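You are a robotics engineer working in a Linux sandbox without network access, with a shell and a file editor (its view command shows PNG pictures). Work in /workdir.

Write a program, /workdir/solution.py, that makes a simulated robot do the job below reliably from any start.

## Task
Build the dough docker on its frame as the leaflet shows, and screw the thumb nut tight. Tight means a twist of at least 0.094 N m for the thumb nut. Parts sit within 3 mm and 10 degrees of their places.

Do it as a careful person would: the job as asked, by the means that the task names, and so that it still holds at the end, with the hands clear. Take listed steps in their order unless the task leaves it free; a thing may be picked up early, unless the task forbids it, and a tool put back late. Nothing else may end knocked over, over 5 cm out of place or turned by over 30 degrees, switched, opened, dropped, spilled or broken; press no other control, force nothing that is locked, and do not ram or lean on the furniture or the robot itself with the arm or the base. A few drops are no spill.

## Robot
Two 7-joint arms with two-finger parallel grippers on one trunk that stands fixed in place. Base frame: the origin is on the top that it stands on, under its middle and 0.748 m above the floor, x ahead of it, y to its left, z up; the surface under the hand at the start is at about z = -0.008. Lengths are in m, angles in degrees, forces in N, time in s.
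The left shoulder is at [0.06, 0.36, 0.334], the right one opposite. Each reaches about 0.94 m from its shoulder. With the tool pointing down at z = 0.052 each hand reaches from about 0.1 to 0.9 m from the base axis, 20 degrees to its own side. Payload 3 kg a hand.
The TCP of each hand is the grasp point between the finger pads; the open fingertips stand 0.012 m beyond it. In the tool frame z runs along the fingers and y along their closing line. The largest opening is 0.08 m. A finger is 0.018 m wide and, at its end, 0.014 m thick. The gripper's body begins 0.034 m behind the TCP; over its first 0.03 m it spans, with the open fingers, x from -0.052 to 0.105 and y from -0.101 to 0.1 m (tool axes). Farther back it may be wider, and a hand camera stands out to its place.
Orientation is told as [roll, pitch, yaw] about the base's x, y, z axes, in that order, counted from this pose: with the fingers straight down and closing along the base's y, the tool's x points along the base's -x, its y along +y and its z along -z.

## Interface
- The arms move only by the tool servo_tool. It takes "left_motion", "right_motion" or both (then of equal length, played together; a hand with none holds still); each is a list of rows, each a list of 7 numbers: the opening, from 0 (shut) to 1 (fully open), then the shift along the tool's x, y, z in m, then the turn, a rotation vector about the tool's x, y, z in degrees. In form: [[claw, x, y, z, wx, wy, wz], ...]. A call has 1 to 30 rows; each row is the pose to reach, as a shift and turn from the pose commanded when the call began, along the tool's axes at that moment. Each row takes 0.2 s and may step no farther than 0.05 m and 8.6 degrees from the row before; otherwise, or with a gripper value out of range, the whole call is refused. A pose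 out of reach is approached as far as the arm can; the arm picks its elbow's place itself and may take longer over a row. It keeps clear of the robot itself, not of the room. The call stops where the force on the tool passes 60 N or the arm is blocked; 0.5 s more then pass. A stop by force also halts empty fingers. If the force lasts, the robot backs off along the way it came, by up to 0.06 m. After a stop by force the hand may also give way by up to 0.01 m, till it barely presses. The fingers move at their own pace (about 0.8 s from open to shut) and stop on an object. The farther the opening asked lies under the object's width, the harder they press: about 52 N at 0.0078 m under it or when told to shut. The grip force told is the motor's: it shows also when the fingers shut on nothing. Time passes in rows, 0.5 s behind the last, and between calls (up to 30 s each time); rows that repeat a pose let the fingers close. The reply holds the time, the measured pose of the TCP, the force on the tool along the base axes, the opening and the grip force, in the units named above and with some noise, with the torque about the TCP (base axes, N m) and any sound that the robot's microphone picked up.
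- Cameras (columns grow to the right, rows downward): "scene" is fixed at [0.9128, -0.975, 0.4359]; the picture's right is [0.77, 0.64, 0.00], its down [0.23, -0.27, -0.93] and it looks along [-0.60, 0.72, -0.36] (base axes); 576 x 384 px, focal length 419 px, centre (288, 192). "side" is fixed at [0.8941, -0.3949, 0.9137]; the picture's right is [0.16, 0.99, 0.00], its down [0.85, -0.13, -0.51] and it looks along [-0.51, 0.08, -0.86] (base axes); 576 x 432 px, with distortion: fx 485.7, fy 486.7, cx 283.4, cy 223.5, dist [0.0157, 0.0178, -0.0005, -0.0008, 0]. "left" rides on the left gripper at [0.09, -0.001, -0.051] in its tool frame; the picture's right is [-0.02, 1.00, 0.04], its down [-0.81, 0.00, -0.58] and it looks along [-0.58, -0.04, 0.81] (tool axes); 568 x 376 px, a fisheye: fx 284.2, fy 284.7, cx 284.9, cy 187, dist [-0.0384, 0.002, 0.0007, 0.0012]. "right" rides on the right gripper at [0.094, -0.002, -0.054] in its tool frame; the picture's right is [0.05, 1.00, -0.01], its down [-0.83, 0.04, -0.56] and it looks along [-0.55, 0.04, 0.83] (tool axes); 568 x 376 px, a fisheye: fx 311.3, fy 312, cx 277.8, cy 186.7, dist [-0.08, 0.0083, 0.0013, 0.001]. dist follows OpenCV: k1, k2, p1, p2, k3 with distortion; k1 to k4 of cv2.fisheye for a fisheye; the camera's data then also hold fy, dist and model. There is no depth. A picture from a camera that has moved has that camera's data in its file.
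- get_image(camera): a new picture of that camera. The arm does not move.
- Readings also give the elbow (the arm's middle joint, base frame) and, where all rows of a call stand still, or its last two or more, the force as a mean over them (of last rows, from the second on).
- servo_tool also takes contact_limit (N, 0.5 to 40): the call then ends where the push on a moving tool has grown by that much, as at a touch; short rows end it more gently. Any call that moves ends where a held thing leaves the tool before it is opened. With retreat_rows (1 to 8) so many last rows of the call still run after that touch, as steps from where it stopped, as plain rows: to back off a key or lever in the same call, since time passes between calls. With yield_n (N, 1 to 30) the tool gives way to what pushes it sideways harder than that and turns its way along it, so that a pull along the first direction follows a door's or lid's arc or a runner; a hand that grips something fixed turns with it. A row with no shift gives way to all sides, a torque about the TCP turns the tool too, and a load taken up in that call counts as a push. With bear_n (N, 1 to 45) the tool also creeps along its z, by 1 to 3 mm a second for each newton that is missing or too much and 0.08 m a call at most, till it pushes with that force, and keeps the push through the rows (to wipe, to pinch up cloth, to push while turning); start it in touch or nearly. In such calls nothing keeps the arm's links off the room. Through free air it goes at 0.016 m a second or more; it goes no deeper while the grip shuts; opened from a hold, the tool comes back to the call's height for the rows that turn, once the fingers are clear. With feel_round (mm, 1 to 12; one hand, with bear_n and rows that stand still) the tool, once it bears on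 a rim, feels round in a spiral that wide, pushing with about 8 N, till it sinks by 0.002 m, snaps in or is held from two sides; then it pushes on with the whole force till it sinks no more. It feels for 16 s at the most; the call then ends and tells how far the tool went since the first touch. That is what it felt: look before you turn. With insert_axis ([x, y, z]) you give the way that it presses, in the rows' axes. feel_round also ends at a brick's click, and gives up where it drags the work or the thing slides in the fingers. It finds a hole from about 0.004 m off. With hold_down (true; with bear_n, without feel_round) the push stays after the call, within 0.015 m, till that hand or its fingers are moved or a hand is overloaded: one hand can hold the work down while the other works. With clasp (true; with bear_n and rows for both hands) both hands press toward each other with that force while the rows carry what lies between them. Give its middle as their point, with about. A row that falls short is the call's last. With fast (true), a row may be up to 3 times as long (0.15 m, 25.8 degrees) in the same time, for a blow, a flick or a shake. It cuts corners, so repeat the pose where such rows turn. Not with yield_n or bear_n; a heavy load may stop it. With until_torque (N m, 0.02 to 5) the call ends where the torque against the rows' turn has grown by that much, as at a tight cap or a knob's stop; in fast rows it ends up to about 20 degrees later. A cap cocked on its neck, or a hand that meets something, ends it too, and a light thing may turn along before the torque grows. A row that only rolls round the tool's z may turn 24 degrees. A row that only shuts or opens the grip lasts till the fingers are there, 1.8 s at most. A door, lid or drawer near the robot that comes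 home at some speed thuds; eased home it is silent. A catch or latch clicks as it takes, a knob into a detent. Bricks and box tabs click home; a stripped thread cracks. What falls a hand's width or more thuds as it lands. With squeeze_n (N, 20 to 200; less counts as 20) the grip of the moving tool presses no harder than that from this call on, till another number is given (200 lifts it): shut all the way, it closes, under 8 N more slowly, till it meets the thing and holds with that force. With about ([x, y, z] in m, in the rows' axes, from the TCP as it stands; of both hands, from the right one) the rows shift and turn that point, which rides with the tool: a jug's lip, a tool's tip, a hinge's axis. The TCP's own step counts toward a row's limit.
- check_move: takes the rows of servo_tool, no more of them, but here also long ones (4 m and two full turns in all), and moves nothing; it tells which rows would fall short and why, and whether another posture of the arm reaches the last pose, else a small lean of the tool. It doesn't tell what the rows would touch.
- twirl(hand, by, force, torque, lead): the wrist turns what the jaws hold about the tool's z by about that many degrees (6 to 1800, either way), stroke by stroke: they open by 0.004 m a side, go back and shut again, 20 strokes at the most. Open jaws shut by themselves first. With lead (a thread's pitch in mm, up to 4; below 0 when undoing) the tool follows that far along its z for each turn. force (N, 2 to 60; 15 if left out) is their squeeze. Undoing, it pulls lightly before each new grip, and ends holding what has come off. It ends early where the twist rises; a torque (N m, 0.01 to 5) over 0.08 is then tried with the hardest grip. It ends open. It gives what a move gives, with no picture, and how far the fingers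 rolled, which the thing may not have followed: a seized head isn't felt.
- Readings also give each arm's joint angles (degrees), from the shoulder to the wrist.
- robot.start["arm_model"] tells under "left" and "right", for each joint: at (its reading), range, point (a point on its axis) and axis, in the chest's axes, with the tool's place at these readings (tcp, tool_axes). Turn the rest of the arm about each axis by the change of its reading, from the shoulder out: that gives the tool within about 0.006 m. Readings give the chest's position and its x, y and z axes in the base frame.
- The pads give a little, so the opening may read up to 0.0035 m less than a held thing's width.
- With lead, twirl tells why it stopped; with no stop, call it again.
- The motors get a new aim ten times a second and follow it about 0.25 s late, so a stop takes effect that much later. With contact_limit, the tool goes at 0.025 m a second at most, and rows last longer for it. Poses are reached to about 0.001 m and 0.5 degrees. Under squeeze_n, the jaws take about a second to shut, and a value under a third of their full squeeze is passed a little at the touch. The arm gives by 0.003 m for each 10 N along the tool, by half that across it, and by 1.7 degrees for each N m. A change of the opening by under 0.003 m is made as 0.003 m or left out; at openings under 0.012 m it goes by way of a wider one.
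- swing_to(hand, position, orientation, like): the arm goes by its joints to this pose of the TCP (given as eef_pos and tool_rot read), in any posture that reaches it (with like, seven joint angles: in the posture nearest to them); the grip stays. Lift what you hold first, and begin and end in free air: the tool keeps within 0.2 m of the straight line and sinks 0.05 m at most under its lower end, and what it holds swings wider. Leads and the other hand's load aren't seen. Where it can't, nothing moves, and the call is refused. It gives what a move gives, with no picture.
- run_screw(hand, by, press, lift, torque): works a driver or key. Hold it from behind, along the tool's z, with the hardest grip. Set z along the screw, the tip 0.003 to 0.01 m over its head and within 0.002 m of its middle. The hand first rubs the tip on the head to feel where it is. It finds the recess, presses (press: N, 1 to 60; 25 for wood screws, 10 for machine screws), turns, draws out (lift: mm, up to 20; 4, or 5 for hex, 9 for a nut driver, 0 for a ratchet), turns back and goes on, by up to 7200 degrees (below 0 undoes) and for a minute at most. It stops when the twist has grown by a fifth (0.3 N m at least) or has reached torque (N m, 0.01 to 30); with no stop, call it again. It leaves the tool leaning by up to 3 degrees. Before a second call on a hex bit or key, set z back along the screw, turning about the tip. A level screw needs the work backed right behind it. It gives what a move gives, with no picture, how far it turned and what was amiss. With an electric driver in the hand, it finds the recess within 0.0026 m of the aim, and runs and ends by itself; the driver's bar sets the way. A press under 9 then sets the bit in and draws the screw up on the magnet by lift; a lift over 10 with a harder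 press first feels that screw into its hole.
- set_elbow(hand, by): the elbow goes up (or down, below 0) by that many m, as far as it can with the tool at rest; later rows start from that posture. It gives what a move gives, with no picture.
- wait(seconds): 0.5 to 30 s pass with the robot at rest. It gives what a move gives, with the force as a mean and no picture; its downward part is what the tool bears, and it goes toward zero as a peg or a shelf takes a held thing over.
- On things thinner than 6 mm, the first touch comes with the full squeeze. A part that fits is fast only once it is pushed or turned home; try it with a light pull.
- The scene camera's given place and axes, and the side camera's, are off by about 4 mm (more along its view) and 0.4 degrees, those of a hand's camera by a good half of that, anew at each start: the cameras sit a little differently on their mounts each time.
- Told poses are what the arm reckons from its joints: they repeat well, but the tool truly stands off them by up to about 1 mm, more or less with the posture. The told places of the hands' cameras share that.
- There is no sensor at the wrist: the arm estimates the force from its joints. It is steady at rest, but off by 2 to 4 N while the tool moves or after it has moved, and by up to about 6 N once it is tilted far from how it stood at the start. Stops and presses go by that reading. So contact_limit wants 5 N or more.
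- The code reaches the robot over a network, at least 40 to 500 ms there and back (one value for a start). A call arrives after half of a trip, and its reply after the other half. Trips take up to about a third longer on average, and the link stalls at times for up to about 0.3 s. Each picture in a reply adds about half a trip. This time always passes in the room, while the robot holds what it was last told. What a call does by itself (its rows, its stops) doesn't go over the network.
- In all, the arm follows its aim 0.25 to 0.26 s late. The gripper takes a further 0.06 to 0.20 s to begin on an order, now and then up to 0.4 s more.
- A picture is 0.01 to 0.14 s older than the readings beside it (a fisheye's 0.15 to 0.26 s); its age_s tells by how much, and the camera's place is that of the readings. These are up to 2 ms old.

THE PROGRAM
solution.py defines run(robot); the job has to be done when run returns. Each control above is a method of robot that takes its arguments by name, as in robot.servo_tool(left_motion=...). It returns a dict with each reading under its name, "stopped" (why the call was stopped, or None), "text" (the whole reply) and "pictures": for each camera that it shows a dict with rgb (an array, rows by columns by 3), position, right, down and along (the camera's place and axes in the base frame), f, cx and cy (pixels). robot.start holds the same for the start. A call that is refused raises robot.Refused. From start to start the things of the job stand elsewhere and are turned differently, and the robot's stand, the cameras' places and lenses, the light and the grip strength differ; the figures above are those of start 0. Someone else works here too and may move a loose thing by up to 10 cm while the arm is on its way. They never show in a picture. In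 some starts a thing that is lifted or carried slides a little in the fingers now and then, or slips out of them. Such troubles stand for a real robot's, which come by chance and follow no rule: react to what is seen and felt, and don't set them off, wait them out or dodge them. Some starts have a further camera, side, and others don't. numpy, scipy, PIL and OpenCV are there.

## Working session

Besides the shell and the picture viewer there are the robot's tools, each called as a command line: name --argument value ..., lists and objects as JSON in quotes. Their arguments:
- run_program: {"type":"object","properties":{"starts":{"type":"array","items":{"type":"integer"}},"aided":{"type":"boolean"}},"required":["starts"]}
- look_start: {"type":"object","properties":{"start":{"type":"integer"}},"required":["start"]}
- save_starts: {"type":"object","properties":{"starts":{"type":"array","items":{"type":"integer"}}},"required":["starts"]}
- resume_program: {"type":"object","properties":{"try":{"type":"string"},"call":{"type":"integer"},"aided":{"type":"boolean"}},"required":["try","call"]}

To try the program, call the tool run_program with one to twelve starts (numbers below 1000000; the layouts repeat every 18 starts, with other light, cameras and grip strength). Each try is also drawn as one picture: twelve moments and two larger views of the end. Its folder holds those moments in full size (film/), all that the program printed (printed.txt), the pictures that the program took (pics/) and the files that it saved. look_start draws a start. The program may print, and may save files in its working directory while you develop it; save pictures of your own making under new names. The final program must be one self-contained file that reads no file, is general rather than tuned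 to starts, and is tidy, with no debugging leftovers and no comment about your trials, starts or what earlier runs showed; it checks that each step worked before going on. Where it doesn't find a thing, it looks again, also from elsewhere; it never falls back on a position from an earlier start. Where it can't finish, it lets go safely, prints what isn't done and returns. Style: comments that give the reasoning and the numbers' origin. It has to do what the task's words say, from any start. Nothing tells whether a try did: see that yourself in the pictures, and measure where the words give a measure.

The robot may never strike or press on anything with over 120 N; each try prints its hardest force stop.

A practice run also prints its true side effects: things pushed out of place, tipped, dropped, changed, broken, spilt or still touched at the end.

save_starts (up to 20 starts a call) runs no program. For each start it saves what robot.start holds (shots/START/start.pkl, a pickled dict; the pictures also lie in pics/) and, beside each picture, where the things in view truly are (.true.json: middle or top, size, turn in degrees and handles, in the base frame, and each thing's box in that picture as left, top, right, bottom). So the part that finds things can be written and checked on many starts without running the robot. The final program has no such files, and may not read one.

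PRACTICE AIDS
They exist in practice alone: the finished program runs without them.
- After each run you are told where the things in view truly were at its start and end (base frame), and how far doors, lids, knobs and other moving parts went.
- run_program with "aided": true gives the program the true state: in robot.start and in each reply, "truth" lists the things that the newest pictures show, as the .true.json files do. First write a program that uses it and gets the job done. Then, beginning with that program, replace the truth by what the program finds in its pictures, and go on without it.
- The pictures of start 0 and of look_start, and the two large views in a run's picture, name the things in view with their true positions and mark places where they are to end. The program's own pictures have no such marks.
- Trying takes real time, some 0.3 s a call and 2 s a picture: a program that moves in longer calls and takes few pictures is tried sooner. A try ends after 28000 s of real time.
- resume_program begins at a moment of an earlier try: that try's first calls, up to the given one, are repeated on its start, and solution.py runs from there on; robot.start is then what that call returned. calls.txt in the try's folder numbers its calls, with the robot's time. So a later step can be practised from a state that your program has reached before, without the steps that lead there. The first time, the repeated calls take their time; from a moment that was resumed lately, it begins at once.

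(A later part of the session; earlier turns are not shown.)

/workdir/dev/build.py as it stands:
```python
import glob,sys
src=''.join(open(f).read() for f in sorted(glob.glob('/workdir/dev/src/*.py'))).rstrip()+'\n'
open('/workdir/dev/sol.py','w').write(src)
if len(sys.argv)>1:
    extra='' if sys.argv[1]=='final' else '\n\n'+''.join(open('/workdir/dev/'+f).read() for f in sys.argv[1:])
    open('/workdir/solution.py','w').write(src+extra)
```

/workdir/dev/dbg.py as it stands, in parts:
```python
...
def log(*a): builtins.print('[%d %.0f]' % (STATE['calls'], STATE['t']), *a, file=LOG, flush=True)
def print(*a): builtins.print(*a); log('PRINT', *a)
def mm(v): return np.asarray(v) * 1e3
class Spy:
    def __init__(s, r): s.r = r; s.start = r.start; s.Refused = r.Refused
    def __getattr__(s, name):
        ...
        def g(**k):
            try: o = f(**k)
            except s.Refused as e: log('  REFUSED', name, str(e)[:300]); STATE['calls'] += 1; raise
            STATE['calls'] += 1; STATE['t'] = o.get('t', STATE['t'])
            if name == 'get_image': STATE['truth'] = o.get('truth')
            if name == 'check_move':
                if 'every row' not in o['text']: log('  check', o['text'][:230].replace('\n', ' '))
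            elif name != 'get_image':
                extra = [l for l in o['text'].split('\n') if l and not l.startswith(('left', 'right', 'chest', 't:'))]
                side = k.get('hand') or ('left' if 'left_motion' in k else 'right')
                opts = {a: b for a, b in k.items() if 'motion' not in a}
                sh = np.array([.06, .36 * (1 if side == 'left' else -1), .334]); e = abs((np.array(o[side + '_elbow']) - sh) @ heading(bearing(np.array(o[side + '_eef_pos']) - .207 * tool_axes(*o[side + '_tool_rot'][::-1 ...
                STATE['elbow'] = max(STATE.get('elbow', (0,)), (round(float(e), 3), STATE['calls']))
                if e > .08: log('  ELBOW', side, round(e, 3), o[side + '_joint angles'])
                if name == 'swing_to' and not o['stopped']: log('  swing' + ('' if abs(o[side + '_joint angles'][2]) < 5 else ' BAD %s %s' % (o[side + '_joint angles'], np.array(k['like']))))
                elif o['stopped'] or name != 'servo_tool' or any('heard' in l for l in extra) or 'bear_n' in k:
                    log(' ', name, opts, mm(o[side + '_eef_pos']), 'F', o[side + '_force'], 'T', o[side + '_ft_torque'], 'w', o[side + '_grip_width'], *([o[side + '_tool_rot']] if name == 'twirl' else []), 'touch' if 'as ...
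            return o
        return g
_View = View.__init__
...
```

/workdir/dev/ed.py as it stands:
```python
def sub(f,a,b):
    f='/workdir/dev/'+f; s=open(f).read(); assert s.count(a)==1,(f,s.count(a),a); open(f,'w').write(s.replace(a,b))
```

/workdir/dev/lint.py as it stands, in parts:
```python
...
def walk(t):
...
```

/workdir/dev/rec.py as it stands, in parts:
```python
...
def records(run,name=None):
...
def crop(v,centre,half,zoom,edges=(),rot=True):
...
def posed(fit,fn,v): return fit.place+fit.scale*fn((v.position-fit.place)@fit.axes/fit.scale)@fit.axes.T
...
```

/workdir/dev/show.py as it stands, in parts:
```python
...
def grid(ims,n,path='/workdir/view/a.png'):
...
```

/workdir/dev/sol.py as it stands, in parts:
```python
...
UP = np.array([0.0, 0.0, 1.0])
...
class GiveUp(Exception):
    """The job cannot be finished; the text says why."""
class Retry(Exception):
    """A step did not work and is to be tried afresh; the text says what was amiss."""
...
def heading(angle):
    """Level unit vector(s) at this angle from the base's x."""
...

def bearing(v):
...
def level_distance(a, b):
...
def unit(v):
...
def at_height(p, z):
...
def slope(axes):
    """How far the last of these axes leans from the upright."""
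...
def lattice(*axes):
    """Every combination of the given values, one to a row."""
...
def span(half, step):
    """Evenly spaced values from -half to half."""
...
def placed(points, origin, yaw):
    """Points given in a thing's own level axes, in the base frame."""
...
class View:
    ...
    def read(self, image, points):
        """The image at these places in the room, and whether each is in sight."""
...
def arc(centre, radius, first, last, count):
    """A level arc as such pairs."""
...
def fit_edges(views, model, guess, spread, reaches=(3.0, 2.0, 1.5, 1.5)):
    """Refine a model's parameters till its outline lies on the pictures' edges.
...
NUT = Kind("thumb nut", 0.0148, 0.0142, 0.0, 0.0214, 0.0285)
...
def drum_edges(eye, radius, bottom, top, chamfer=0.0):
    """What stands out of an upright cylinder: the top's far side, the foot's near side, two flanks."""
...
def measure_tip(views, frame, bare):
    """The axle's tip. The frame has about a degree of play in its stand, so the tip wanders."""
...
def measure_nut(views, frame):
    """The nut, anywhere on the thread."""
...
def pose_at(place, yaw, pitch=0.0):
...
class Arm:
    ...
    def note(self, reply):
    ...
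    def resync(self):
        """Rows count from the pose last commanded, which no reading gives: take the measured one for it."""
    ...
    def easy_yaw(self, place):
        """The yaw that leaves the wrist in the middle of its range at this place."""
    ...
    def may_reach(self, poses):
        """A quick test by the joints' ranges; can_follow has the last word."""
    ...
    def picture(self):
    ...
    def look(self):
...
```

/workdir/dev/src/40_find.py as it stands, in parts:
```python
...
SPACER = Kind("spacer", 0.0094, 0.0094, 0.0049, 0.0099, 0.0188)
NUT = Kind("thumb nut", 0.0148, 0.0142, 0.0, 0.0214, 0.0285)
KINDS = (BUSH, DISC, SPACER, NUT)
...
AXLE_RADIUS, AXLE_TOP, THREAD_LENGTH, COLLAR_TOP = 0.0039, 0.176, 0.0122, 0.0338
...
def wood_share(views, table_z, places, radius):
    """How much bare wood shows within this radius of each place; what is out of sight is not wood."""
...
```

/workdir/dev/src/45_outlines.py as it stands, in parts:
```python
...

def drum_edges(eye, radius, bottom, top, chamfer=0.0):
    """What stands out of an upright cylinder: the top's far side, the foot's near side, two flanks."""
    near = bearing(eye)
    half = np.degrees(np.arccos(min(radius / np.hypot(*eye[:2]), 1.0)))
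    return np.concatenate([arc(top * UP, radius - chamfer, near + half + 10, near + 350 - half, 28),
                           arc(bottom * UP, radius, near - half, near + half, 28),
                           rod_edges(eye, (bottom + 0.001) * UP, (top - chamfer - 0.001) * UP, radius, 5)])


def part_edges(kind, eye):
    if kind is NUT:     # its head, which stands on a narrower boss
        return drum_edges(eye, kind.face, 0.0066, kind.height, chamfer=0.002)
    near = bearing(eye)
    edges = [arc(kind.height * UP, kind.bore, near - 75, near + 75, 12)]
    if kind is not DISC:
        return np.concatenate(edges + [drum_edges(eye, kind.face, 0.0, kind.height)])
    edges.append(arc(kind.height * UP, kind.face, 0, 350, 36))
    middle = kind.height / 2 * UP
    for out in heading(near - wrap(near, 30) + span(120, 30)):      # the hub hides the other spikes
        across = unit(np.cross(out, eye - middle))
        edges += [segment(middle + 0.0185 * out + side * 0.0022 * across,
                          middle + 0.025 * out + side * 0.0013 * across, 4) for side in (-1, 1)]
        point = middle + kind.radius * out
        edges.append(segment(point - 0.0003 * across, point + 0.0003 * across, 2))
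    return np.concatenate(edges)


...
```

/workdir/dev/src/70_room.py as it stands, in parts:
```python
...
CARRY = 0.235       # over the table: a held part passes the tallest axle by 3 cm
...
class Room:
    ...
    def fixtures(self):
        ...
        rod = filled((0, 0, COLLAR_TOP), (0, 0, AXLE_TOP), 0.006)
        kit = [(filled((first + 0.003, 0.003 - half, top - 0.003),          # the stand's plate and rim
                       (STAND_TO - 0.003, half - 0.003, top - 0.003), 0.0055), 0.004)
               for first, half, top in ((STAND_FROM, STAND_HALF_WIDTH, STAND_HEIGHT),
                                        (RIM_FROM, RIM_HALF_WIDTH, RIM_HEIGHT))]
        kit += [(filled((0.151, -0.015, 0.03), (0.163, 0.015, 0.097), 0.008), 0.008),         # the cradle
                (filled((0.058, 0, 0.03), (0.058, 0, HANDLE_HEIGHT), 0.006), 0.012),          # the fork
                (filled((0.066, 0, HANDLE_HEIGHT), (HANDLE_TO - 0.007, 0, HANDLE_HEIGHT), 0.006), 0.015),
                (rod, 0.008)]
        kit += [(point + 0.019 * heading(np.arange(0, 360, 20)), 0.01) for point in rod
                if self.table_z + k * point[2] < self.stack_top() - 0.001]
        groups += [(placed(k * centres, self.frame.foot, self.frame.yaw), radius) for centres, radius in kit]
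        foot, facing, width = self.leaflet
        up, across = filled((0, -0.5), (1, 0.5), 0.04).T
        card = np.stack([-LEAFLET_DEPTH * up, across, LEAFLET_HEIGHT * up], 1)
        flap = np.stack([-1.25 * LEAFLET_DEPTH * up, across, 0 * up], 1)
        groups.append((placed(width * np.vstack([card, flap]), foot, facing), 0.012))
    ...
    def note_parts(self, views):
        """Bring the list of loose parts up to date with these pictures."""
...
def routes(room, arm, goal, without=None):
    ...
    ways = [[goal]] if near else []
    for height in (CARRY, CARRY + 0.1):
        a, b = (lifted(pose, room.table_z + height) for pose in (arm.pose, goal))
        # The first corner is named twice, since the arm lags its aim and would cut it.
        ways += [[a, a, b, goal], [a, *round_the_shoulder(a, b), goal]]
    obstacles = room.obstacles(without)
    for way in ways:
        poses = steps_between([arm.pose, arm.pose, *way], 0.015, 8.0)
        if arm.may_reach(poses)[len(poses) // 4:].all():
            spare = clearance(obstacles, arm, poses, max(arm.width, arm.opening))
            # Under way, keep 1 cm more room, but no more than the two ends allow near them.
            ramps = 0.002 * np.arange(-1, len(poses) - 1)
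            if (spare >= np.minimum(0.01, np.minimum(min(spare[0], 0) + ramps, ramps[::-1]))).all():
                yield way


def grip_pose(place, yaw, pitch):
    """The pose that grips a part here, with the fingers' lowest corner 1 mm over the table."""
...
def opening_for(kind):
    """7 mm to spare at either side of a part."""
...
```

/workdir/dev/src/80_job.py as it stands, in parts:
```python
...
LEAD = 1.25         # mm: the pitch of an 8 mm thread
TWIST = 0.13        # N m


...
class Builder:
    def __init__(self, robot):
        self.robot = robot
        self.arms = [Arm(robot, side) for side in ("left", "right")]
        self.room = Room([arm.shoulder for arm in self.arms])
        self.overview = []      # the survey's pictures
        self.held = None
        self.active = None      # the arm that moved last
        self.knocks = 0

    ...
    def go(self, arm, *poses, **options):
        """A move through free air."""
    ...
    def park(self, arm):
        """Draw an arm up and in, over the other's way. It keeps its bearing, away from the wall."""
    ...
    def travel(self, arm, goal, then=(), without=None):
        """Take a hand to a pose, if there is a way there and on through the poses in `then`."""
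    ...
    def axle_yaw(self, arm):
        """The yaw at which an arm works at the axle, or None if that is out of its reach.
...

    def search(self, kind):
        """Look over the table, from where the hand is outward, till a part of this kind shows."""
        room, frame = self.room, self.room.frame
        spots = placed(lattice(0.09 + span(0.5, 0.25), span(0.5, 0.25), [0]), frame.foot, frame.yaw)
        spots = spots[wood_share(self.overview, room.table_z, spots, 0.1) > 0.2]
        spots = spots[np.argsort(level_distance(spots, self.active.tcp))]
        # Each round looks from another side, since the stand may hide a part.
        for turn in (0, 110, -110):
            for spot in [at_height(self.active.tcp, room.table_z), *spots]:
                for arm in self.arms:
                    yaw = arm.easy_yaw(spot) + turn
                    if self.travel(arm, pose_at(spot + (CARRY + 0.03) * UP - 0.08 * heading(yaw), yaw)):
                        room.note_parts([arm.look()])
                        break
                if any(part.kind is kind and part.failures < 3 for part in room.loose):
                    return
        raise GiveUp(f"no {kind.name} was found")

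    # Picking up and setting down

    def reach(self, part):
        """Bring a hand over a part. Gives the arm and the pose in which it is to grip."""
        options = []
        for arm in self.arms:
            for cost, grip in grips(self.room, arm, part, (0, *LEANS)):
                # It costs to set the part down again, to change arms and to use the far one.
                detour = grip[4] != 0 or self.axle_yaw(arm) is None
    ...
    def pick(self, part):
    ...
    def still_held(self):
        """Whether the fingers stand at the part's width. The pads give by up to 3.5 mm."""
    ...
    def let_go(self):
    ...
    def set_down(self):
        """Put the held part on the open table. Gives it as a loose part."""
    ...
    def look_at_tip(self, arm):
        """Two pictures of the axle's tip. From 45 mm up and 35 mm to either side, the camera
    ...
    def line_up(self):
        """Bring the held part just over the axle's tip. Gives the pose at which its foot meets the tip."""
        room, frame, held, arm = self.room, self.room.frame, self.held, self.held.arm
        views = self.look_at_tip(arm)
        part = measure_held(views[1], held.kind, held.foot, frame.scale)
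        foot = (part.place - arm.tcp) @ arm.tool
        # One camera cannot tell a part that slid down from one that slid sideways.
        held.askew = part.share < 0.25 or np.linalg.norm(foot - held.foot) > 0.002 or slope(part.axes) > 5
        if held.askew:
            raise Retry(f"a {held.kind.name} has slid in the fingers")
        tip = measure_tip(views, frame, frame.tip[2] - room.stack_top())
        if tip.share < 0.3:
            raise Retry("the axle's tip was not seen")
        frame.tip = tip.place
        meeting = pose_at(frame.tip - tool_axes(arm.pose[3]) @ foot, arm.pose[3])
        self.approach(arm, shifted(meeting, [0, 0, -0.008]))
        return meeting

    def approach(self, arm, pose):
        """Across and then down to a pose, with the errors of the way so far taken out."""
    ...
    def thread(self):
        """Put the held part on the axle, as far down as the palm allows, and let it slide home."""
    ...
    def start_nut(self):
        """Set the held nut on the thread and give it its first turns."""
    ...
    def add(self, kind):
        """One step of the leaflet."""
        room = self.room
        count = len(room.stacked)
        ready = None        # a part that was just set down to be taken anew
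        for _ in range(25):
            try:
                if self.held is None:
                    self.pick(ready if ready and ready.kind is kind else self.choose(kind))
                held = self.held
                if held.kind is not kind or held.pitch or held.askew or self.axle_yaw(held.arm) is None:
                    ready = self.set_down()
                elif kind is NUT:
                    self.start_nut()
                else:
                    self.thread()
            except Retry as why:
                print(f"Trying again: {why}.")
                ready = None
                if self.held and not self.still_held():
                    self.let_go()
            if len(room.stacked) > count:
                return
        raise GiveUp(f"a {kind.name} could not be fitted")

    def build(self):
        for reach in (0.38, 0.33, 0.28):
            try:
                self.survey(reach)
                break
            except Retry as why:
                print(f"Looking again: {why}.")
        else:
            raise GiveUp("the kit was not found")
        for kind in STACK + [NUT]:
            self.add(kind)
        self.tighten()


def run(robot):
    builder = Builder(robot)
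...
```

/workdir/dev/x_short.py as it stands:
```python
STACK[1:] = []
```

run_program --starts '[121]' --aided true

```text
start 121: the program ran to its end; ended at 509 s after 326 calls; force stops 0; side effects: the hand isn't clear of pricker nut; picture: runs/016_start121/film.png
truly, at the start (base frame, m): end bush middle [0.499, -0.382, 0.003], turned -177.0 degrees; spiked disc middle [0.307, -0.081, 0.005], turned 27.0 degrees; spacer middle [0.234, -0.382, 0.004], turned -32.0 degrees; spiked disc middle [0.225, 0.014, 0.005], turned 107.0 degrees; spacer middle [0.506, -0.552, 0.004], turned 49.0 degrees; spiked disc middle [0.228, -0.247, 0.005], turned -104.0 degrees; spacer middle [0.271, -0.449, 0.004], turned -124.0 degrees; spiked disc middle [0.483, -0.002, 0.005], turned -79.0 degrees; spacer middle [0.491, -0.451, 0.004], turned 60.0 degrees; spiked disc middle [0.435, -0.2, 0.005], turned -51.0 degrees; spacer middle [0.348, -0.516, 0.004], turned -15.0 degrees; spiked disc middle [0.42, -0.111, 0.005], turned -39.0 degrees; end bush middle [0.41, -0.41, 0.003], turned -150.0 degrees; thumb nut middle [0.451, -0.279, 0.01], turned 169.0 degrees; docker frame middle [0.353, -0.375, 0.095], turned -88.0 degrees; leaflet middle [0.68, -0.336, 0.124], turned -78.0 degrees
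truly, at the end (base frame, m): end bush middle [0.499, -0.382, 0.003], turned -177.0 degrees; spiked disc middle [0.307, -0.081, 0.005], turned 27.0 degrees; spacer middle [0.234, -0.382, 0.004], turned -32.0 degrees; spiked disc middle [0.225, 0.014, 0.005], turned 107.0 degrees; spacer middle [0.506, -0.552, 0.004], turned 49.0 degrees; spiked disc middle [0.228, -0.247, 0.005], turned -104.0 degrees; spacer middle [0.271, -0.449, 0.004], turned -124.0 degrees; spiked disc middle [0.483, -0.002, 0.005], turned -79.0 degrees; spacer middle [0.491, -0.451, 0.004], turned 60.0 degrees; spiked disc middle [0.435, -0.2, 0.005], turned -51.0 degrees; spacer middle [0.348, -0.516, 0.004], turned -15.0 degrees; spiked disc middle [0.42, -0.111, 0.005], turned -39.0 degrees; end bush middle [0.35, -0.277, 0.038], turned -121.0 degrees; thumb nut middle [0.351, -0.277, 0.182], turned 150.0 degrees; docker frame middle [0.353, -0.374, 0.095], turned -89.0 degrees; leaflet middle [0.68, -0.336, 0.124], turned -78.0 degrees
Trying again: the right hand has no way to the axle.
Trying again: the right arm could not make room.
Trying again: the right arm could not make room.
Trying again: the right arm could not make room.
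Trying again: a thumb nut is no longer where it was.
Trying again: a thumb nut is no longer where it was.
Trying again: a thumb nut is no longer where it was.
Trying again: what looked like a thumb nut has another outline.
Trying again: a thumb nut is no longer where it was.
Trying again: a thumb nut is no longer where it was.
Trying again: a thumb nut is no longer where it was.
Trying again: a thumb nut is no longer where it was.
Trying again: a thumb nut is no longer where it was.
Trying again: a thumb nut is no longer where it was.
Trying again: a thumb nut is no longer where it was.
Trying again: a thumb nut is no longer where it was.
Trying again: a thumb nut is no longer where it was.
Trying again: a thumb nut is no longer where it was.
Trying again: a thumb nut is no longer where it was.
Trying again: a thumb nut is no longer where it was.
Trying again: a thumb nut is no longer where it was.
Trying again: a thumb nut is no longer where it was.
Trying again: a thumb nut is no longer where it was.
Trying again: a thumb nut is no longer where it was.
Not done: a thumb nut could not be fitted.
```

```bash
cd /workdir/runs/016_start121; grep -v "  swing$" log.txt | sed -n '/ADD 1/,$p' | tail -n +9 | head -60 | cut -c1-330 | sed "s/{'hand.*'torque'/{/; s/'lead': 1.25//"
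```

```text
[109 167] reach thumb nut right [381.  -47.7  12.6] [76.8  0. ] spare 15.0
[111 172]   servo_tool {'contact_limit': 6} [381.5 -47.   11.5] F [0.3, 0.1, -0.7] T [-0.17, -0.08, 0.34] w 0.0433 touch
[120 182] held [ 374.3 -305.1  208.4] k 0.991 share 0.62 thumb nut true-fit [0.7 1.1 0.6] tilt 0 exp [-0.  -0.  13.5] got [ 1.5 -0.2 13.5] rot [-0.2  4.2  0. ]
[120 182] tip [ 350.8 -278.   177.4] k 1.019 share 0.47 true-fit [ 0.5 -1.   1.6] k 1.012 dyaw -0.0 tilt 0
[123 189]   servo_tool {'contact_limit': 6} [ 351.6 -276.5  187.4] F [-0.1, -0.4, 0.4] T [0.14, 0.13, 0.17] w 0.03 touch
[124 258]   ELBOW right 0.11 [-15.1, -34.5, 39.3, 170.7, 32.1, 42.0, 118.8]
[124 258]   twirl {: 0.13, } [ 350.9 -276.9  185.3] F [1.0, 0.1, -1.5] T [-0.05, -0.03, 0.08] w 0.0469 [0.1, -0.2, -124.9] fingers rolled: 1070.0 | strokes: 7
[125 260]   ELBOW right 0.147 [-19.5, -44.3, 41.8, 168.4, 35.6, 53.2, 114.8]
[125 260] PRINT Trying again: the right hand has no way to the axle.
[125 260] PRINT Trying again: the right arm could not make room.
[125 260] PRINT Trying again: the right arm could not make room.
[125 260] PRINT Trying again: the right arm could not make room.
[127 263]   ELBOW right 0.123 [-16.8, -44.5, 33.0, 167.6, 27.5, 55.2, 62.2]
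[134 273]   new spacer [ 234. -384.] err 2
[134 273]   new thumb nut [486. -86.] err 234
[134 273]   new thumb nut [448. -70.] err 229
[134 273]   new thumb nut [472. -60.] err 248
[137 279]   swing BAD [22.4, -3.1, 14.3, 138.0, 1.1, 44.8, 19.2] [ 36.8  -2.9   0.  137.8   0.   45.1  19.9]
[138 280] reach thumb nut right [448.  -70.   12.5] [16.8  0. ] spare 4.7
[139 280]   gone thumb nut [486. -86.]
[139 280]   gone thumb nut [448. -70.]
[139 280]   gone thumb nut [472. -60.]
[139 280] PRINT Trying again: a thumb nut is no longer where it was.
[147 288]   new thumb nut [ 410.  -263.9] err 60
[152 297] reach thumb nut right [ 410.  -263.9   15.1] [196.8 -25. ] spare 5.8
[153 297]   gone thumb nut [ 410.  -263.9]
[153 297] PRINT Trying again: a thumb nut is no longer where it was.
[159 306]   new thumb nut [362.  -93.5] err 184
[163 313] reach thumb nut right [362.  -93.5  12.5] [16.8  0. ] spare 12.1
[164 313]   gone thumb nut [362.  -93.5]
[164 313] PRINT Trying again: a thumb nut is no longer where it was.
[172 320]   new thumb nut [ 408.  -259.2] err 60
[174 324]   ELBOW right 0.092 [52.3, -32.9, -31.2, 159.8, -21.1, 51.1, -98.5]
[178 331] reach thumb nut right [ 408.  -259.2   15.1] [196.8 -25. ] spare 6.2
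[179 331] part [ 419.3 -254.2   -0.9] k 1.015 share 0.04 thumb nut true-fit [-68.3 -22.8 171.9] tilt 0
[179 331] PRINT Trying again: what looked like a thumb nut has another outline.
[185 340]   new thumb nut [362.  -98.9] err 178
[189 346] reach thumb nut right [362.  -98.9  12.5] [16.8  0. ] spare 10.4
[190 346]   gone thumb nut [362.  -98.9]
[190 346] PRINT Trying again: a thumb nut is no longer where it was.
[199 355]   new thumb nut [ 410.  -262.8] err 61
[199 355]   new thumb nut [ 392.  -242.8] err 53
[202 360] reach thumb nut right [ 391.8 -236.8   15.3] [91.8 43. ] spare -0.3
[203 360]   gone thumb nut [ 410.  -262.8]
[203 360]   gone thumb nut [ 392.  -242.8]
[203 360] PRINT Trying again: a thumb nut is no longer where it was.
[207 364]   new thumb nut [ 376.  -154.3] err 125
[211 371] reach thumb nut right [ 376.  -154.3   12.5] [16.8  0. ] spare 10.6
[212 371]   gone thumb nut [ 376.  -154.3]
[212 371] PRINT Trying again: a thumb nut is no longer where it was.
[218 378]   new thumb nut [ 376.  -203.7] err 77
[218 378]   new thumb nut [ 394.  -229.7] err 64
[221 384] reach thumb nut right [ 400.  -229.6   15.3] [ 1.8 30. ] spare -0.2
[222 384]   gone thumb nut [ 376.  -203.7]
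[222 384]   gone thumb nut [ 394.  -229.7]
[222 384] PRINT Trying again: a thumb nut is no longer where it was.
[227 389]   new thumb nut [ 361.3 -127.4] err 150
[231 396] reach thumb nut right [ 361.3 -127.4   12.5] [1.8 0. ] spare 15.0
[232 396]   gone thumb nut [ 361.3 -127.4]
[232 396] PRINT Trying again: a thumb nut is no longer where it was.
```

```bash
cd /workdir/dev; cat show.py; cat > t_nut.py <<'E'
from rec import *; from show import grid
ims=[]
for r in('013_start9','015_start121','016_start121'):
    for n,a,fit in records(r):
        if n=='measure_held' and a[1] is NUT or n=='measure_part' and a[1].kind is NUT:
            v=a[0]; ims.append(crop(v,fit.place+.01*UP,60,3,[posed(fit,partial(part_edges,NUT),v)]))
grid(ims,4)
E
python3 t_nut.py
```

```text
import pickle,cv2,numpy as np,sys,glob
def latest(): return sorted(glob.glob('/workdir/runs/*'))[-1]
def grid(ims,n,path='/workdir/view/a.png'):
    ims=list(ims)
    while len(ims)%n: ims.append(np.zeros_like(ims[0]))
    cv2.imwrite(path,np.vstack([np.hstack(ims[i:i+n]) for i in range(0,len(ims),n)]))
if __name__=='__main__':
    s=pickle.load(open(latest()+'/shots.pkl','rb'))
    a,b=int(sys.argv[1]),int(sys.argv[2])
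    grid([cv2.rotate(p['rgb'][:,:,::-1],cv2.ROTATE_180) for p in s[a:b]],3)
```

View /workdir/view/a.png

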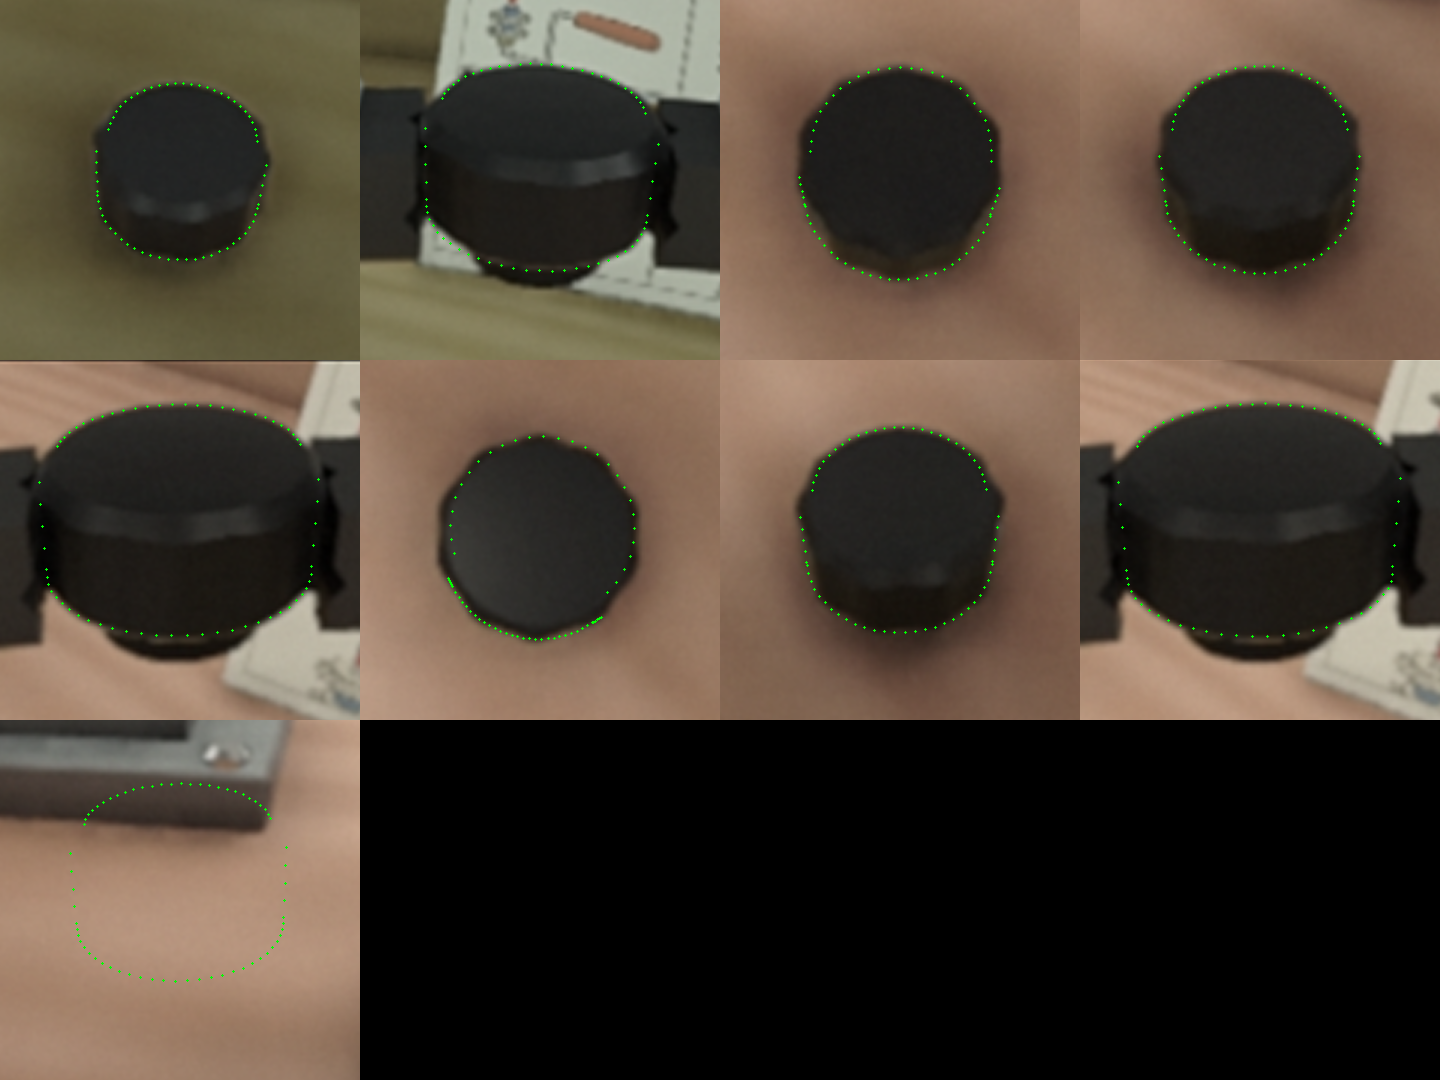

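```bash
cd /workdir/dev; cat > t_nut2.py <<'E'
from rec import *; from show import grid
items=[]
for r,k in(('013_start9',.998),('015_start121',1.014),('016_start121',1.014)):
    for n,a,fit in records(r):
        if fit is not None and n=='measure_held' and a[1] is NUT: v=a[0]; items.append((v,v.tcp+v.tool@a[2],k,True))
        elif n=='measure_part' and a[1].kind is NUT and fit.share>.3: items.append((a[0],fit.place,k,False))
views=[i[0] for i in items]
def model(x,v):
    i=views.index(v); _,p,k,held=items[i]; p=p+[x[4+2*i],x[5+2*i],0]; eye=(v.position-items[i][1])/k; near=bearing(eye)
    e=drum_edges(eye,x[0],x[1],x[2])
    if held: e=np.concatenate([e[3:25],e[31:53],arc(0*UP,x[3],near-40,near+40,12)])
    return p+k*e
x,sh=fit_edges(views,model,[.0145,.0066,.0204,.0095]+[0]*2*len(views),[.001]*4+[.0006]*2*len(views),reaches=(4,3,2,2,1.5,1.5))
np.set_printoptions(precision=2); print(x*1e3,sh)
grid([crop(v,p+.01*UP,55,3,[model(x,v)]) for v,p,k,h in items],4)
E
python3 t_nut2.py
```

```text
[13.98  6.92 19.28  9.34 -0.25 -0.47  0.21 -0.19 -0.49 -0.24 -0.3  -0.29 -0.23  0.18 -0.83  0.03 -0.22 -0.39 -0.22 -0.54] 0.6323119401931763
```

View /workdir/view/a.png

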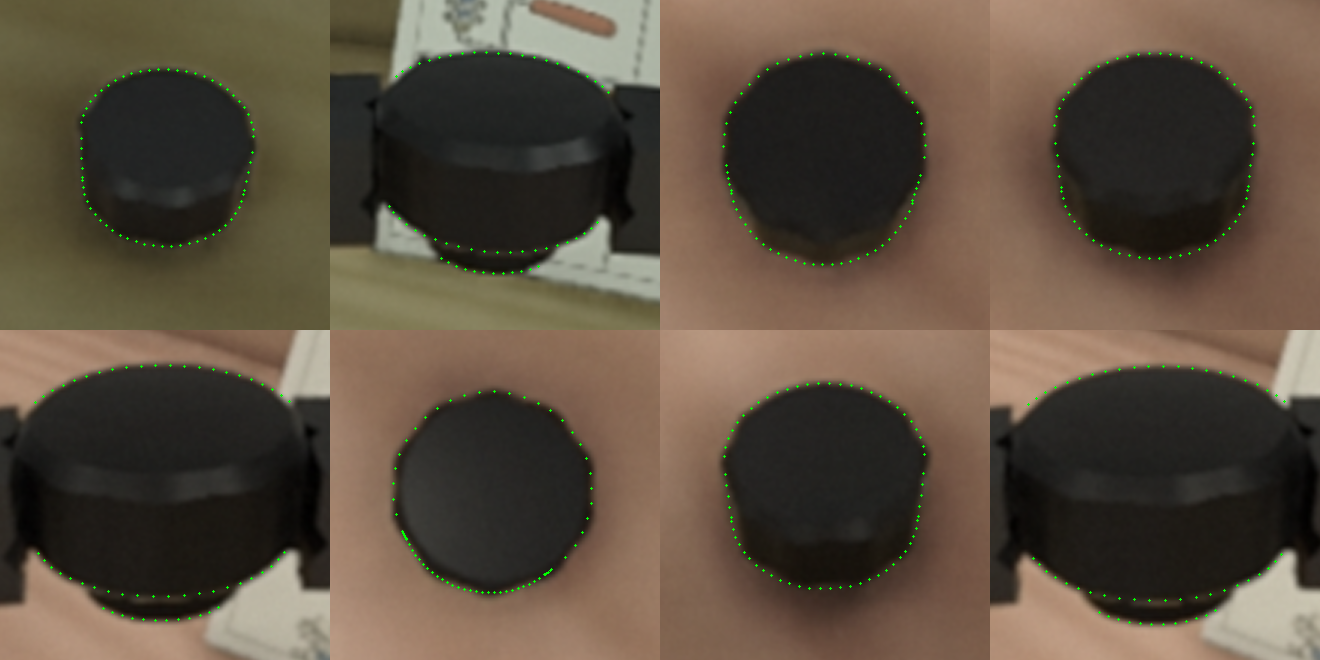

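```bash
cd /workdir/dev; python3 - <<'E'
from ed import sub
sub('src/40_find.py','0.0148, 0.0142, 0.0,','0.0148, 0.0140, 0.0,')
sub('src/45_outlines.py','def drum_edges(eye, radius, bottom, top, chamfer=0.0):','def drum_edges(eye, radius, bottom, top):')
sub('src/45_outlines.py','radius - chamfer,','radius,')
sub('src/45_outlines.py','(top - chamfer - 0.001)','(top - 0.001)')
sub('src/45_outlines.py','''    if kind is NUT:     # its head, which stands on a narrower boss
        return drum_edges(eye, kind.face, 0.0066, kind.height, chamfer=0.002)
    near = bearing(eye)
''','''    near = bearing(eye)
    if kind is NUT:     # its head up to the chamfer, and the narrower boss if that shows under it
        boss = arc(0 * UP, 0.0093, near - 40, near + 40, 12 * (unit(eye)[2] < 0.66))
        return np.concatenate([drum_edges(eye, kind.face, 0.0069, 0.0193), boss])
''')
sub('src/70_room.py','''        if arm.may_reach(poses)[len(poses) // 4:].all():''','''        in_reach = arm.may_reach(poses)
        if in_reach[in_reach.argmax():].all():      # it may begin at the end of a joint's range''')
sub('src/70_room.py','''                (rod, 0.008)]''','''                (rod, 0.008), (rod[-1:], 0.021)]                                              # axle and nut''')
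f='src/80_job.py'
s=open(f).read()
a=s.index("    def search(self, kind):"); b=s.index("    # Picking up and setting down")
s=s[:a]+'''    def search(self):
        """Look over the table from where the hand is outward, pausing after each picture."""
        room, frame = self.room, self.room.frame
        spots = placed(lattice(0.09 + span(0.5, 0.25), span(0.5, 0.25), [0]), frame.foot, frame.yaw)
        spots = spots[wood_share(self.overview, room.table_z, spots, 0.1) > 0.2]
        spots = [at_height(self.active.tcp, room.table_z), *spots[np.argsort(level_distance(spots, self.active.tcp))]]
        # Each round looks from another side, since the stand may hide a part.
        for turn in (0, 110, -110):
            for spot in spots:
                for arm in self.arms:
                    yaw = arm.easy_yaw(spot) + turn
                    if self.travel(arm, pose_at(spot + (CARRY + 0.03) * UP - 0.08 * heading(yaw), yaw)):
                        room.note_parts([arm.look()])
                        yield True
                        break

'''+s[b:]
a=s.index("        self.held = None\n        self.turn_nut(arm)"); b=s.index("    def build(self):")
s=s[:a]+'''        self.held, self.nut_on = None, True
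        self.turn_nut(arm)

    def turn_nut(self, arm):
        """Turn the nut on by a few turns and lift the hand off it. True if it took the full twist."""
        reply = arm.note(self.robot.twirl(hand=arm.side, by=1800, force=20, torque=TWIST, lead=LEAD))
        arm.resync()
        arm.opening = opening_for(NUT)
        self.go(arm, pose_at(at_height(arm.tcp, self.room.frame.tip[2] + 0.045), arm.pose[3]), step=0.02)
        return "torque asked for" in (reply["stopped"] or "")

    def tighten(self):
        """Turn the nut till it takes the full twist and is seen to sit at the thread's end."""
        arm, frame = self.active, self.room.frame
        twisted = False
        for _ in range(7):
            views = self.look_at_tip(arm)
            nut = measure_nut(views, frame)
            if nut.share < 0.3:
                self.nut_on = measure_tip(views, frame, THREAD_LENGTH).share < 0.3
                raise Retry("the thumb nut was not seen on the axle")
            if twisted and frame.tip[2] - nut.place[2] > 0.007:
                self.room.stacked.append(NUT)
                return
            self.approach(arm, grip_pose(nut.place, arm.pose[3], 0.0))
            twisted = self.turn_nut(arm)
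        raise GiveUp("the thumb nut did not come tight")

    def choose(self, kind, search):
        """The part to pick up next. Those beside the axle go first: the stack would shut them in."""
        room = self.room
        while not any(part.kind is kind and part.failures < 3 for part in room.loose) and next(search, False):
            continue
        parts = [part for part in room.loose if part.kind is kind
                 or not part.failures and level_distance(part.place, room.frame.foot) < 0.07]
        if not parts:
            raise GiveUp(f"no {kind.name} was found")
        return min(parts, key=lambda part: (part.failures, level_distance(part.place, room.frame.foot)))

    def add(self, kind):
        """One step of the leaflet."""
        room = self.room
        count = len(room.stacked)
        ready = None        # a part that was just set down to be taken anew
        search = self.search()
        for _ in range(25):
            try:
                if self.nut_on:
                    self.tighten()
                elif self.held is None:
                    self.pick(ready if ready and ready.kind is kind else self.choose(kind, search))
                    search = self.search()
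                elif (self.held.kind is not kind or self.held.pitch or self.held.askew
                      or self.axle_yaw(self.held.arm) is None):
                    ready = self.set_down()
                elif kind is NUT:
                    self.start_nut()
                else:
                    self.thread()
            except Retry as why:
                print(f"Trying again: {why}.")
                ready = None
                if self.held and not self.still_held():
                    self.let_go()
            if len(room.stacked) > count:
                return
        raise GiveUp(f"a {kind.name} could not be fitted")

'''+s[b:]
open(f,'w').write(s)
sub(f,"        self.tighten()\n\n\ndef run","        self.park(self.active)\n\n\ndef run")
sub(f,"        self.held = None\n        self.active = None ","        self.held = None\n        self.nut_on = False\n        self.active = None ")
sub(f,"for _ in range(25):","for _ in range(40):")
E
cat > x_nut.py <<'E'

_tighten = Builder.tighten
def _t(s):
    global TWIST
    _tighten(s); log('TIGHT')
    arm = s.active
    for TWIST in (.13, .18, .25, .35, .5, .8):
        nut = measure_nut(s.look_at_tip(arm), s.room.frame)
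        s.approach(arm, grip_pose(nut.place, arm.pose[3], 0.0))
        if not s.turn_nut(arm): break
    measure_nut(s.look_at_tip(arm), s.room.frame)
Builder.tighten = _t
E
python3 - <<'E'
from ed import sub
sub('dbg.py',"def print(*a): builtins.print(*a); log('PRINT', *a)","def print(*a):\n    if 'again' not in a[0]: builtins.print(*a)\n    log('PRINT', *a)")
E
python3 build.py dbg.py x_nut.py x_short.py; python3 lint.py
```

```text
1465 lines
```

run_program --starts '[121]' --aided true

```text
start 121: the program ran to its end; ended at 561 s after 218 calls; force stops 0; side effects: none; picture: runs/017_start121/film.png
truly, at the start (base frame, m): end bush middle [0.499, -0.382, 0.003], turned -177.0 degrees; spiked disc middle [0.307, -0.081, 0.005], turned 27.0 degrees; spacer middle [0.234, -0.382, 0.004], turned -32.0 degrees; spiked disc middle [0.225, 0.014, 0.005], turned 107.0 degrees; spacer middle [0.506, -0.552, 0.004], turned 49.0 degrees; spiked disc middle [0.228, -0.247, 0.005], turned -104.0 degrees; spacer middle [0.271, -0.449, 0.004], turned -124.0 degrees; spiked disc middle [0.483, -0.002, 0.005], turned -79.0 degrees; spacer middle [0.491, -0.451, 0.004], turned 60.0 degrees; spiked disc middle [0.435, -0.2, 0.005], turned -51.0 degrees; spacer middle [0.348, -0.516, 0.004], turned -15.0 degrees; spiked disc middle [0.42, -0.111, 0.005], turned -39.0 degrees; end bush middle [0.41, -0.41, 0.003], turned -150.0 degrees; thumb nut middle [0.451, -0.279, 0.01], turned 169.0 degrees; docker frame middle [0.353, -0.375, 0.095], turned -88.0 degrees; leaflet middle [0.68, -0.336, 0.124], turned -78.0 degrees
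truly, at the end (base frame, m): end bush middle [0.499, -0.382, 0.003], turned -177.0 degrees; spiked disc middle [0.307, -0.081, 0.005], turned 27.0 degrees; spacer middle [0.234, -0.382, 0.004], turned -32.0 degrees; spiked disc middle [0.225, 0.014, 0.005], turned 107.0 degrees; spacer middle [0.506, -0.552, 0.004], turned 49.0 degrees; spiked disc middle [0.228, -0.247, 0.005], turned -104.0 degrees; spacer middle [0.271, -0.449, 0.004], turned -124.0 degrees; spiked disc middle [0.483, -0.002, 0.005], turned -79.0 degrees; spacer middle [0.491, -0.451, 0.004], turned 60.0 degrees; spiked disc middle [0.435, -0.2, 0.005], turned -51.0 degrees; spacer middle [0.348, -0.516, 0.004], turned -15.0 degrees; spiked disc middle [0.42, -0.111, 0.005], turned -39.0 degrees; end bush middle [0.35, -0.278, 0.038], turned -121.0 degrees; thumb nut middle [0.352, -0.278, 0.178], turned 147.0 degrees
```

```bash
cd /workdir/runs/017_start121; grep -v "  swing$\|ELBOW" log.txt | sed -n '/ADD 1/,$p' | tail -n +9 | head -40 | cut -c1-330 | sed "s/{'hand.*'torque'/{/; s/'lead': 1.25//"
```

```text
[107 163] part [383.7 -46.8  -0.8] k 1.006 share 0.57 thumb nut true-fit [ 0.3  0.8 -0.2] tilt 0
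[109 166] reach thumb nut right [383.7 -46.8  12.6] [76.8  0. ] spare 15.0
[111 171]   servo_tool {'contact_limit': 6} [383.8 -46.5  11.9] F [1.5, 1.0, 0.4] T [-0.28, -0.06, 0.28] w 0.0433 touch
[120 180] held [ 376.5 -303.3  208.5] k 1.002 share 0.59 thumb nut true-fit [-0.5  0.3 -0.5] tilt 0 exp [ 0.5  0.  13.1] got [-0.5 -0.1 13.1] rot [-0.5 -2.6 -0.1]
[120 180] tip [ 351.3 -277.5  177.2] k 1.020 share 0.50 true-fit [-1.7 -0.6  1.8] k 1.012 dyaw -0.0 tilt 0
[123 188]   servo_tool {'contact_limit': 6} [ 351.1 -278.3  187.3] F [-0.2, 1.0, -0.2] T [-0.04, 0.19, 0.32] w 0.03 touch
[124 256]   twirl {: 0.13, } [ 349.9 -276.7  183.7] F [1.5, 0.6, -1.1] T [0.02, -0.08, 0.14] w 0.0469 [-0.5, -0.5, -124.6] fingers rolled: 1070.0 | strokes: 7
[134 269] nut [ 351.3 -276.5  169.3] k 1.020 share 0.72 thumb nut true-fit [-0.3 -0.5  1.7] tilt 0 depth 7.8 TRUE depth 8.0 yaw 150.0 frame yaw -88.0 tilt 0
[137 344]   twirl {: 0.13, } [ 350.1 -277.9  178.7] F [1.4, -0.3, -0.5] T [-0.01, 0.09, -0.06] w 0.0458 [-0.1, 0.1, -124.2] fingers rolled: 1070.0 | strokes: 7
[147 357] nut [ 351.6 -276.6  165.6] k 1.020 share 0.67 thumb nut true-fit [-0.6  0.6  1.4] tilt 0 depth 11.6 TRUE depth 12.0 yaw 159.0 frame yaw -88.0 tilt 0
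[150 375]   twirl {: 0.13, } [ 351.8 -276.3  178.6] F [1.8, 0.6, -1.1] T [0.16, 0.05, 0.03] w 0.0469 [-0.1, 0.0, 34.4] fingers rolled: 2.0 | strokes: 2 | stopped: the twist at the wrist rose to the torque asked for
[156 379] nut [ 351.8 -276.9  165.7] k 1.020 share 0.70 thumb nut true-fit [-0.8 -0.1  1.3] tilt 0 depth 11.4 TRUE depth 12.0 yaw 148.0 frame yaw -89.0 tilt 0
[156 379] TIGHT
[161 382] nut [ 351.5 -276.6  165.7] k 1.020 share 0.69 thumb nut true-fit [-0.5 -0.4  1.3] tilt 0 depth 11.5 TRUE depth 12.0 yaw 148.0 frame yaw -89.0 tilt 0
[164 401]   twirl {: 0.13, } [ 351.2 -276.4  179.6] F [1.7, 1.0, 0.5] T [-0.14, 0.21, 0.16] w 0.046 [0.0, 0.0, 41.2] fingers rolled: 2.0 | strokes: 2 | stopped: the twist at the wrist rose to the torque asked for
[170 404] nut [ 351.6 -276.   165.1] k 1.020 share 0.66 thumb nut true-fit [-0.6 -1.   1.9] tilt 0 depth 12.0 TRUE depth 12.0 yaw 148.0 frame yaw -88.0 tilt 0
[173 422]   twirl {: 0.18, } [ 351.8 -275.6  178.1] F [0.5, 0.5, -0.7] T [0.05, -0.11, 0.09] w 0.046 [0.0, 0.1, 40.6] fingers rolled: 2.0 | strokes: 2 | stopped: the twist at the wrist rose to the torque asked for
[179 426] nut [ 351.4 -276.4  165.6] k 1.020 share 0.69 thumb nut true-fit [-0.4 -0.6  1.4] tilt 0 depth 11.6 TRUE depth 12.0 yaw 148.0 frame yaw -88.0 tilt 0
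[182 444]   twirl {: 0.25, } [ 351.8 -276.1  178.8] F [1.0, -0.5, -1.5] T [0.03, 0.05, 0.21] w 0.0462 [0.0, 0.2, 37.8] fingers rolled: 2.0 | strokes: 2 | stopped: the twist at the wrist rose to the torque asked for
[188 448] nut [ 351.1 -276.8  165.5] k 1.020 share 0.70 thumb nut true-fit [-0.1 -0.2  1.5] tilt 0 depth 11.7 TRUE depth 12.0 yaw 150.0 frame yaw -88.0 tilt 0
[191 467]   twirl {: 0.35, } [ 350.8 -277.   179.1] F [0.9, 0.3, 0.4] T [0.07, 0.01, 0.18] w 0.046 [0.0, 0.0, 36.5] fingers rolled: 2.0 | strokes: 2 | stopped: the twist at the wrist rose to the torque asked for
[197 471] nut [ 351.4 -276.6  165.5] k 1.020 share 0.69 thumb nut true-fit [-0.4 -0.4  1.5] tilt 0 depth 11.7 TRUE depth 12.0 yaw 149.0 frame yaw -88.0 tilt 0
[200 513]   twirl {: 0.5, } [ 352.5 -276.7  179. ] F [-1.1, -1.5, -0.1] T [0.19, -0.17, 0.03] w 0.046 [0.1, 0.0, 14.6] fingers rolled: 188.0 | strokes: 5 | stopped: the twist at the wrist rose to the torque asked for
[206 518] nut [ 351.  -277.2  166. ] k 1.020 share 0.69 thumb nut true-fit [-0.   0.2  1. ] tilt 0 depth 11.2 TRUE depth 12.0 yaw 148.0 frame yaw -88.0 tilt 0
[209 553]   twirl {: 0.8, } [ 352.9 -277.4  179.6] F [0.0, -0.4, -1.3] T [0.17, 0.02, 0.21] w 0.0458 [-0.2, -0.1, 42.3] fingers rolled: 180.0 | strokes: 4 | stopped: the twist at the wrist rose to the torque asked for
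[215 556] nut [ 352.6 -277.9  166. ] k 1.020 share 0.69 thumb nut true-fit [-0.6 -0.1  1. ] tilt 1 depth 11.2 TRUE depth 12.0 yaw 147.0 frame yaw -89.0 tilt 1
[218 561] worst elbow (0.196, 21)
[218 561] END real 550 cpu 32
```

```bash
cd /workdir/dev; python3 - <<'E'
from ed import sub
f='src/80_job.py'
sub(f,"TWIST = 0.13        # N m\n","TWIST = 0.3         # N m: the 0.094 asked for, and 0.2 for what the arm's estimate may be off by\n")
sub(f,'''True if it took the full twist."""''','''True if it stood firm instead."""''')
sub(f,'''return "torque asked for" in (reply["stopped"] or "")''','''return "torque asked for" in (reply["stopped"] or "") and reply["fingers rolled"] < 30''')
sub(f,"frame.tip[2] - nut.place[2] > 0.007","frame.tip[2] - nut.place[2] > 0.7 * THREAD_LENGTH")
sub(f,"slope(part.axes) > 5","slope(part.axes) > 8")
sub('dbg.py',"*([o[side + '_tool_rot']] if name == 'twirl' else [])","*([[k for k in o if 'rolled' in k]] if name == 'twirl' else [])")
sub('dbg.py',"            return o\n","            if name == 'twirl' and 'fingers rolled' not in o: o['fingers rolled'] = float(o['text'].split('fingers rolled:')[1].split()[0])\n            return o\n")
E
python3 build.py dbg.py; python3 lint.py
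```

```text
1465 lines
```

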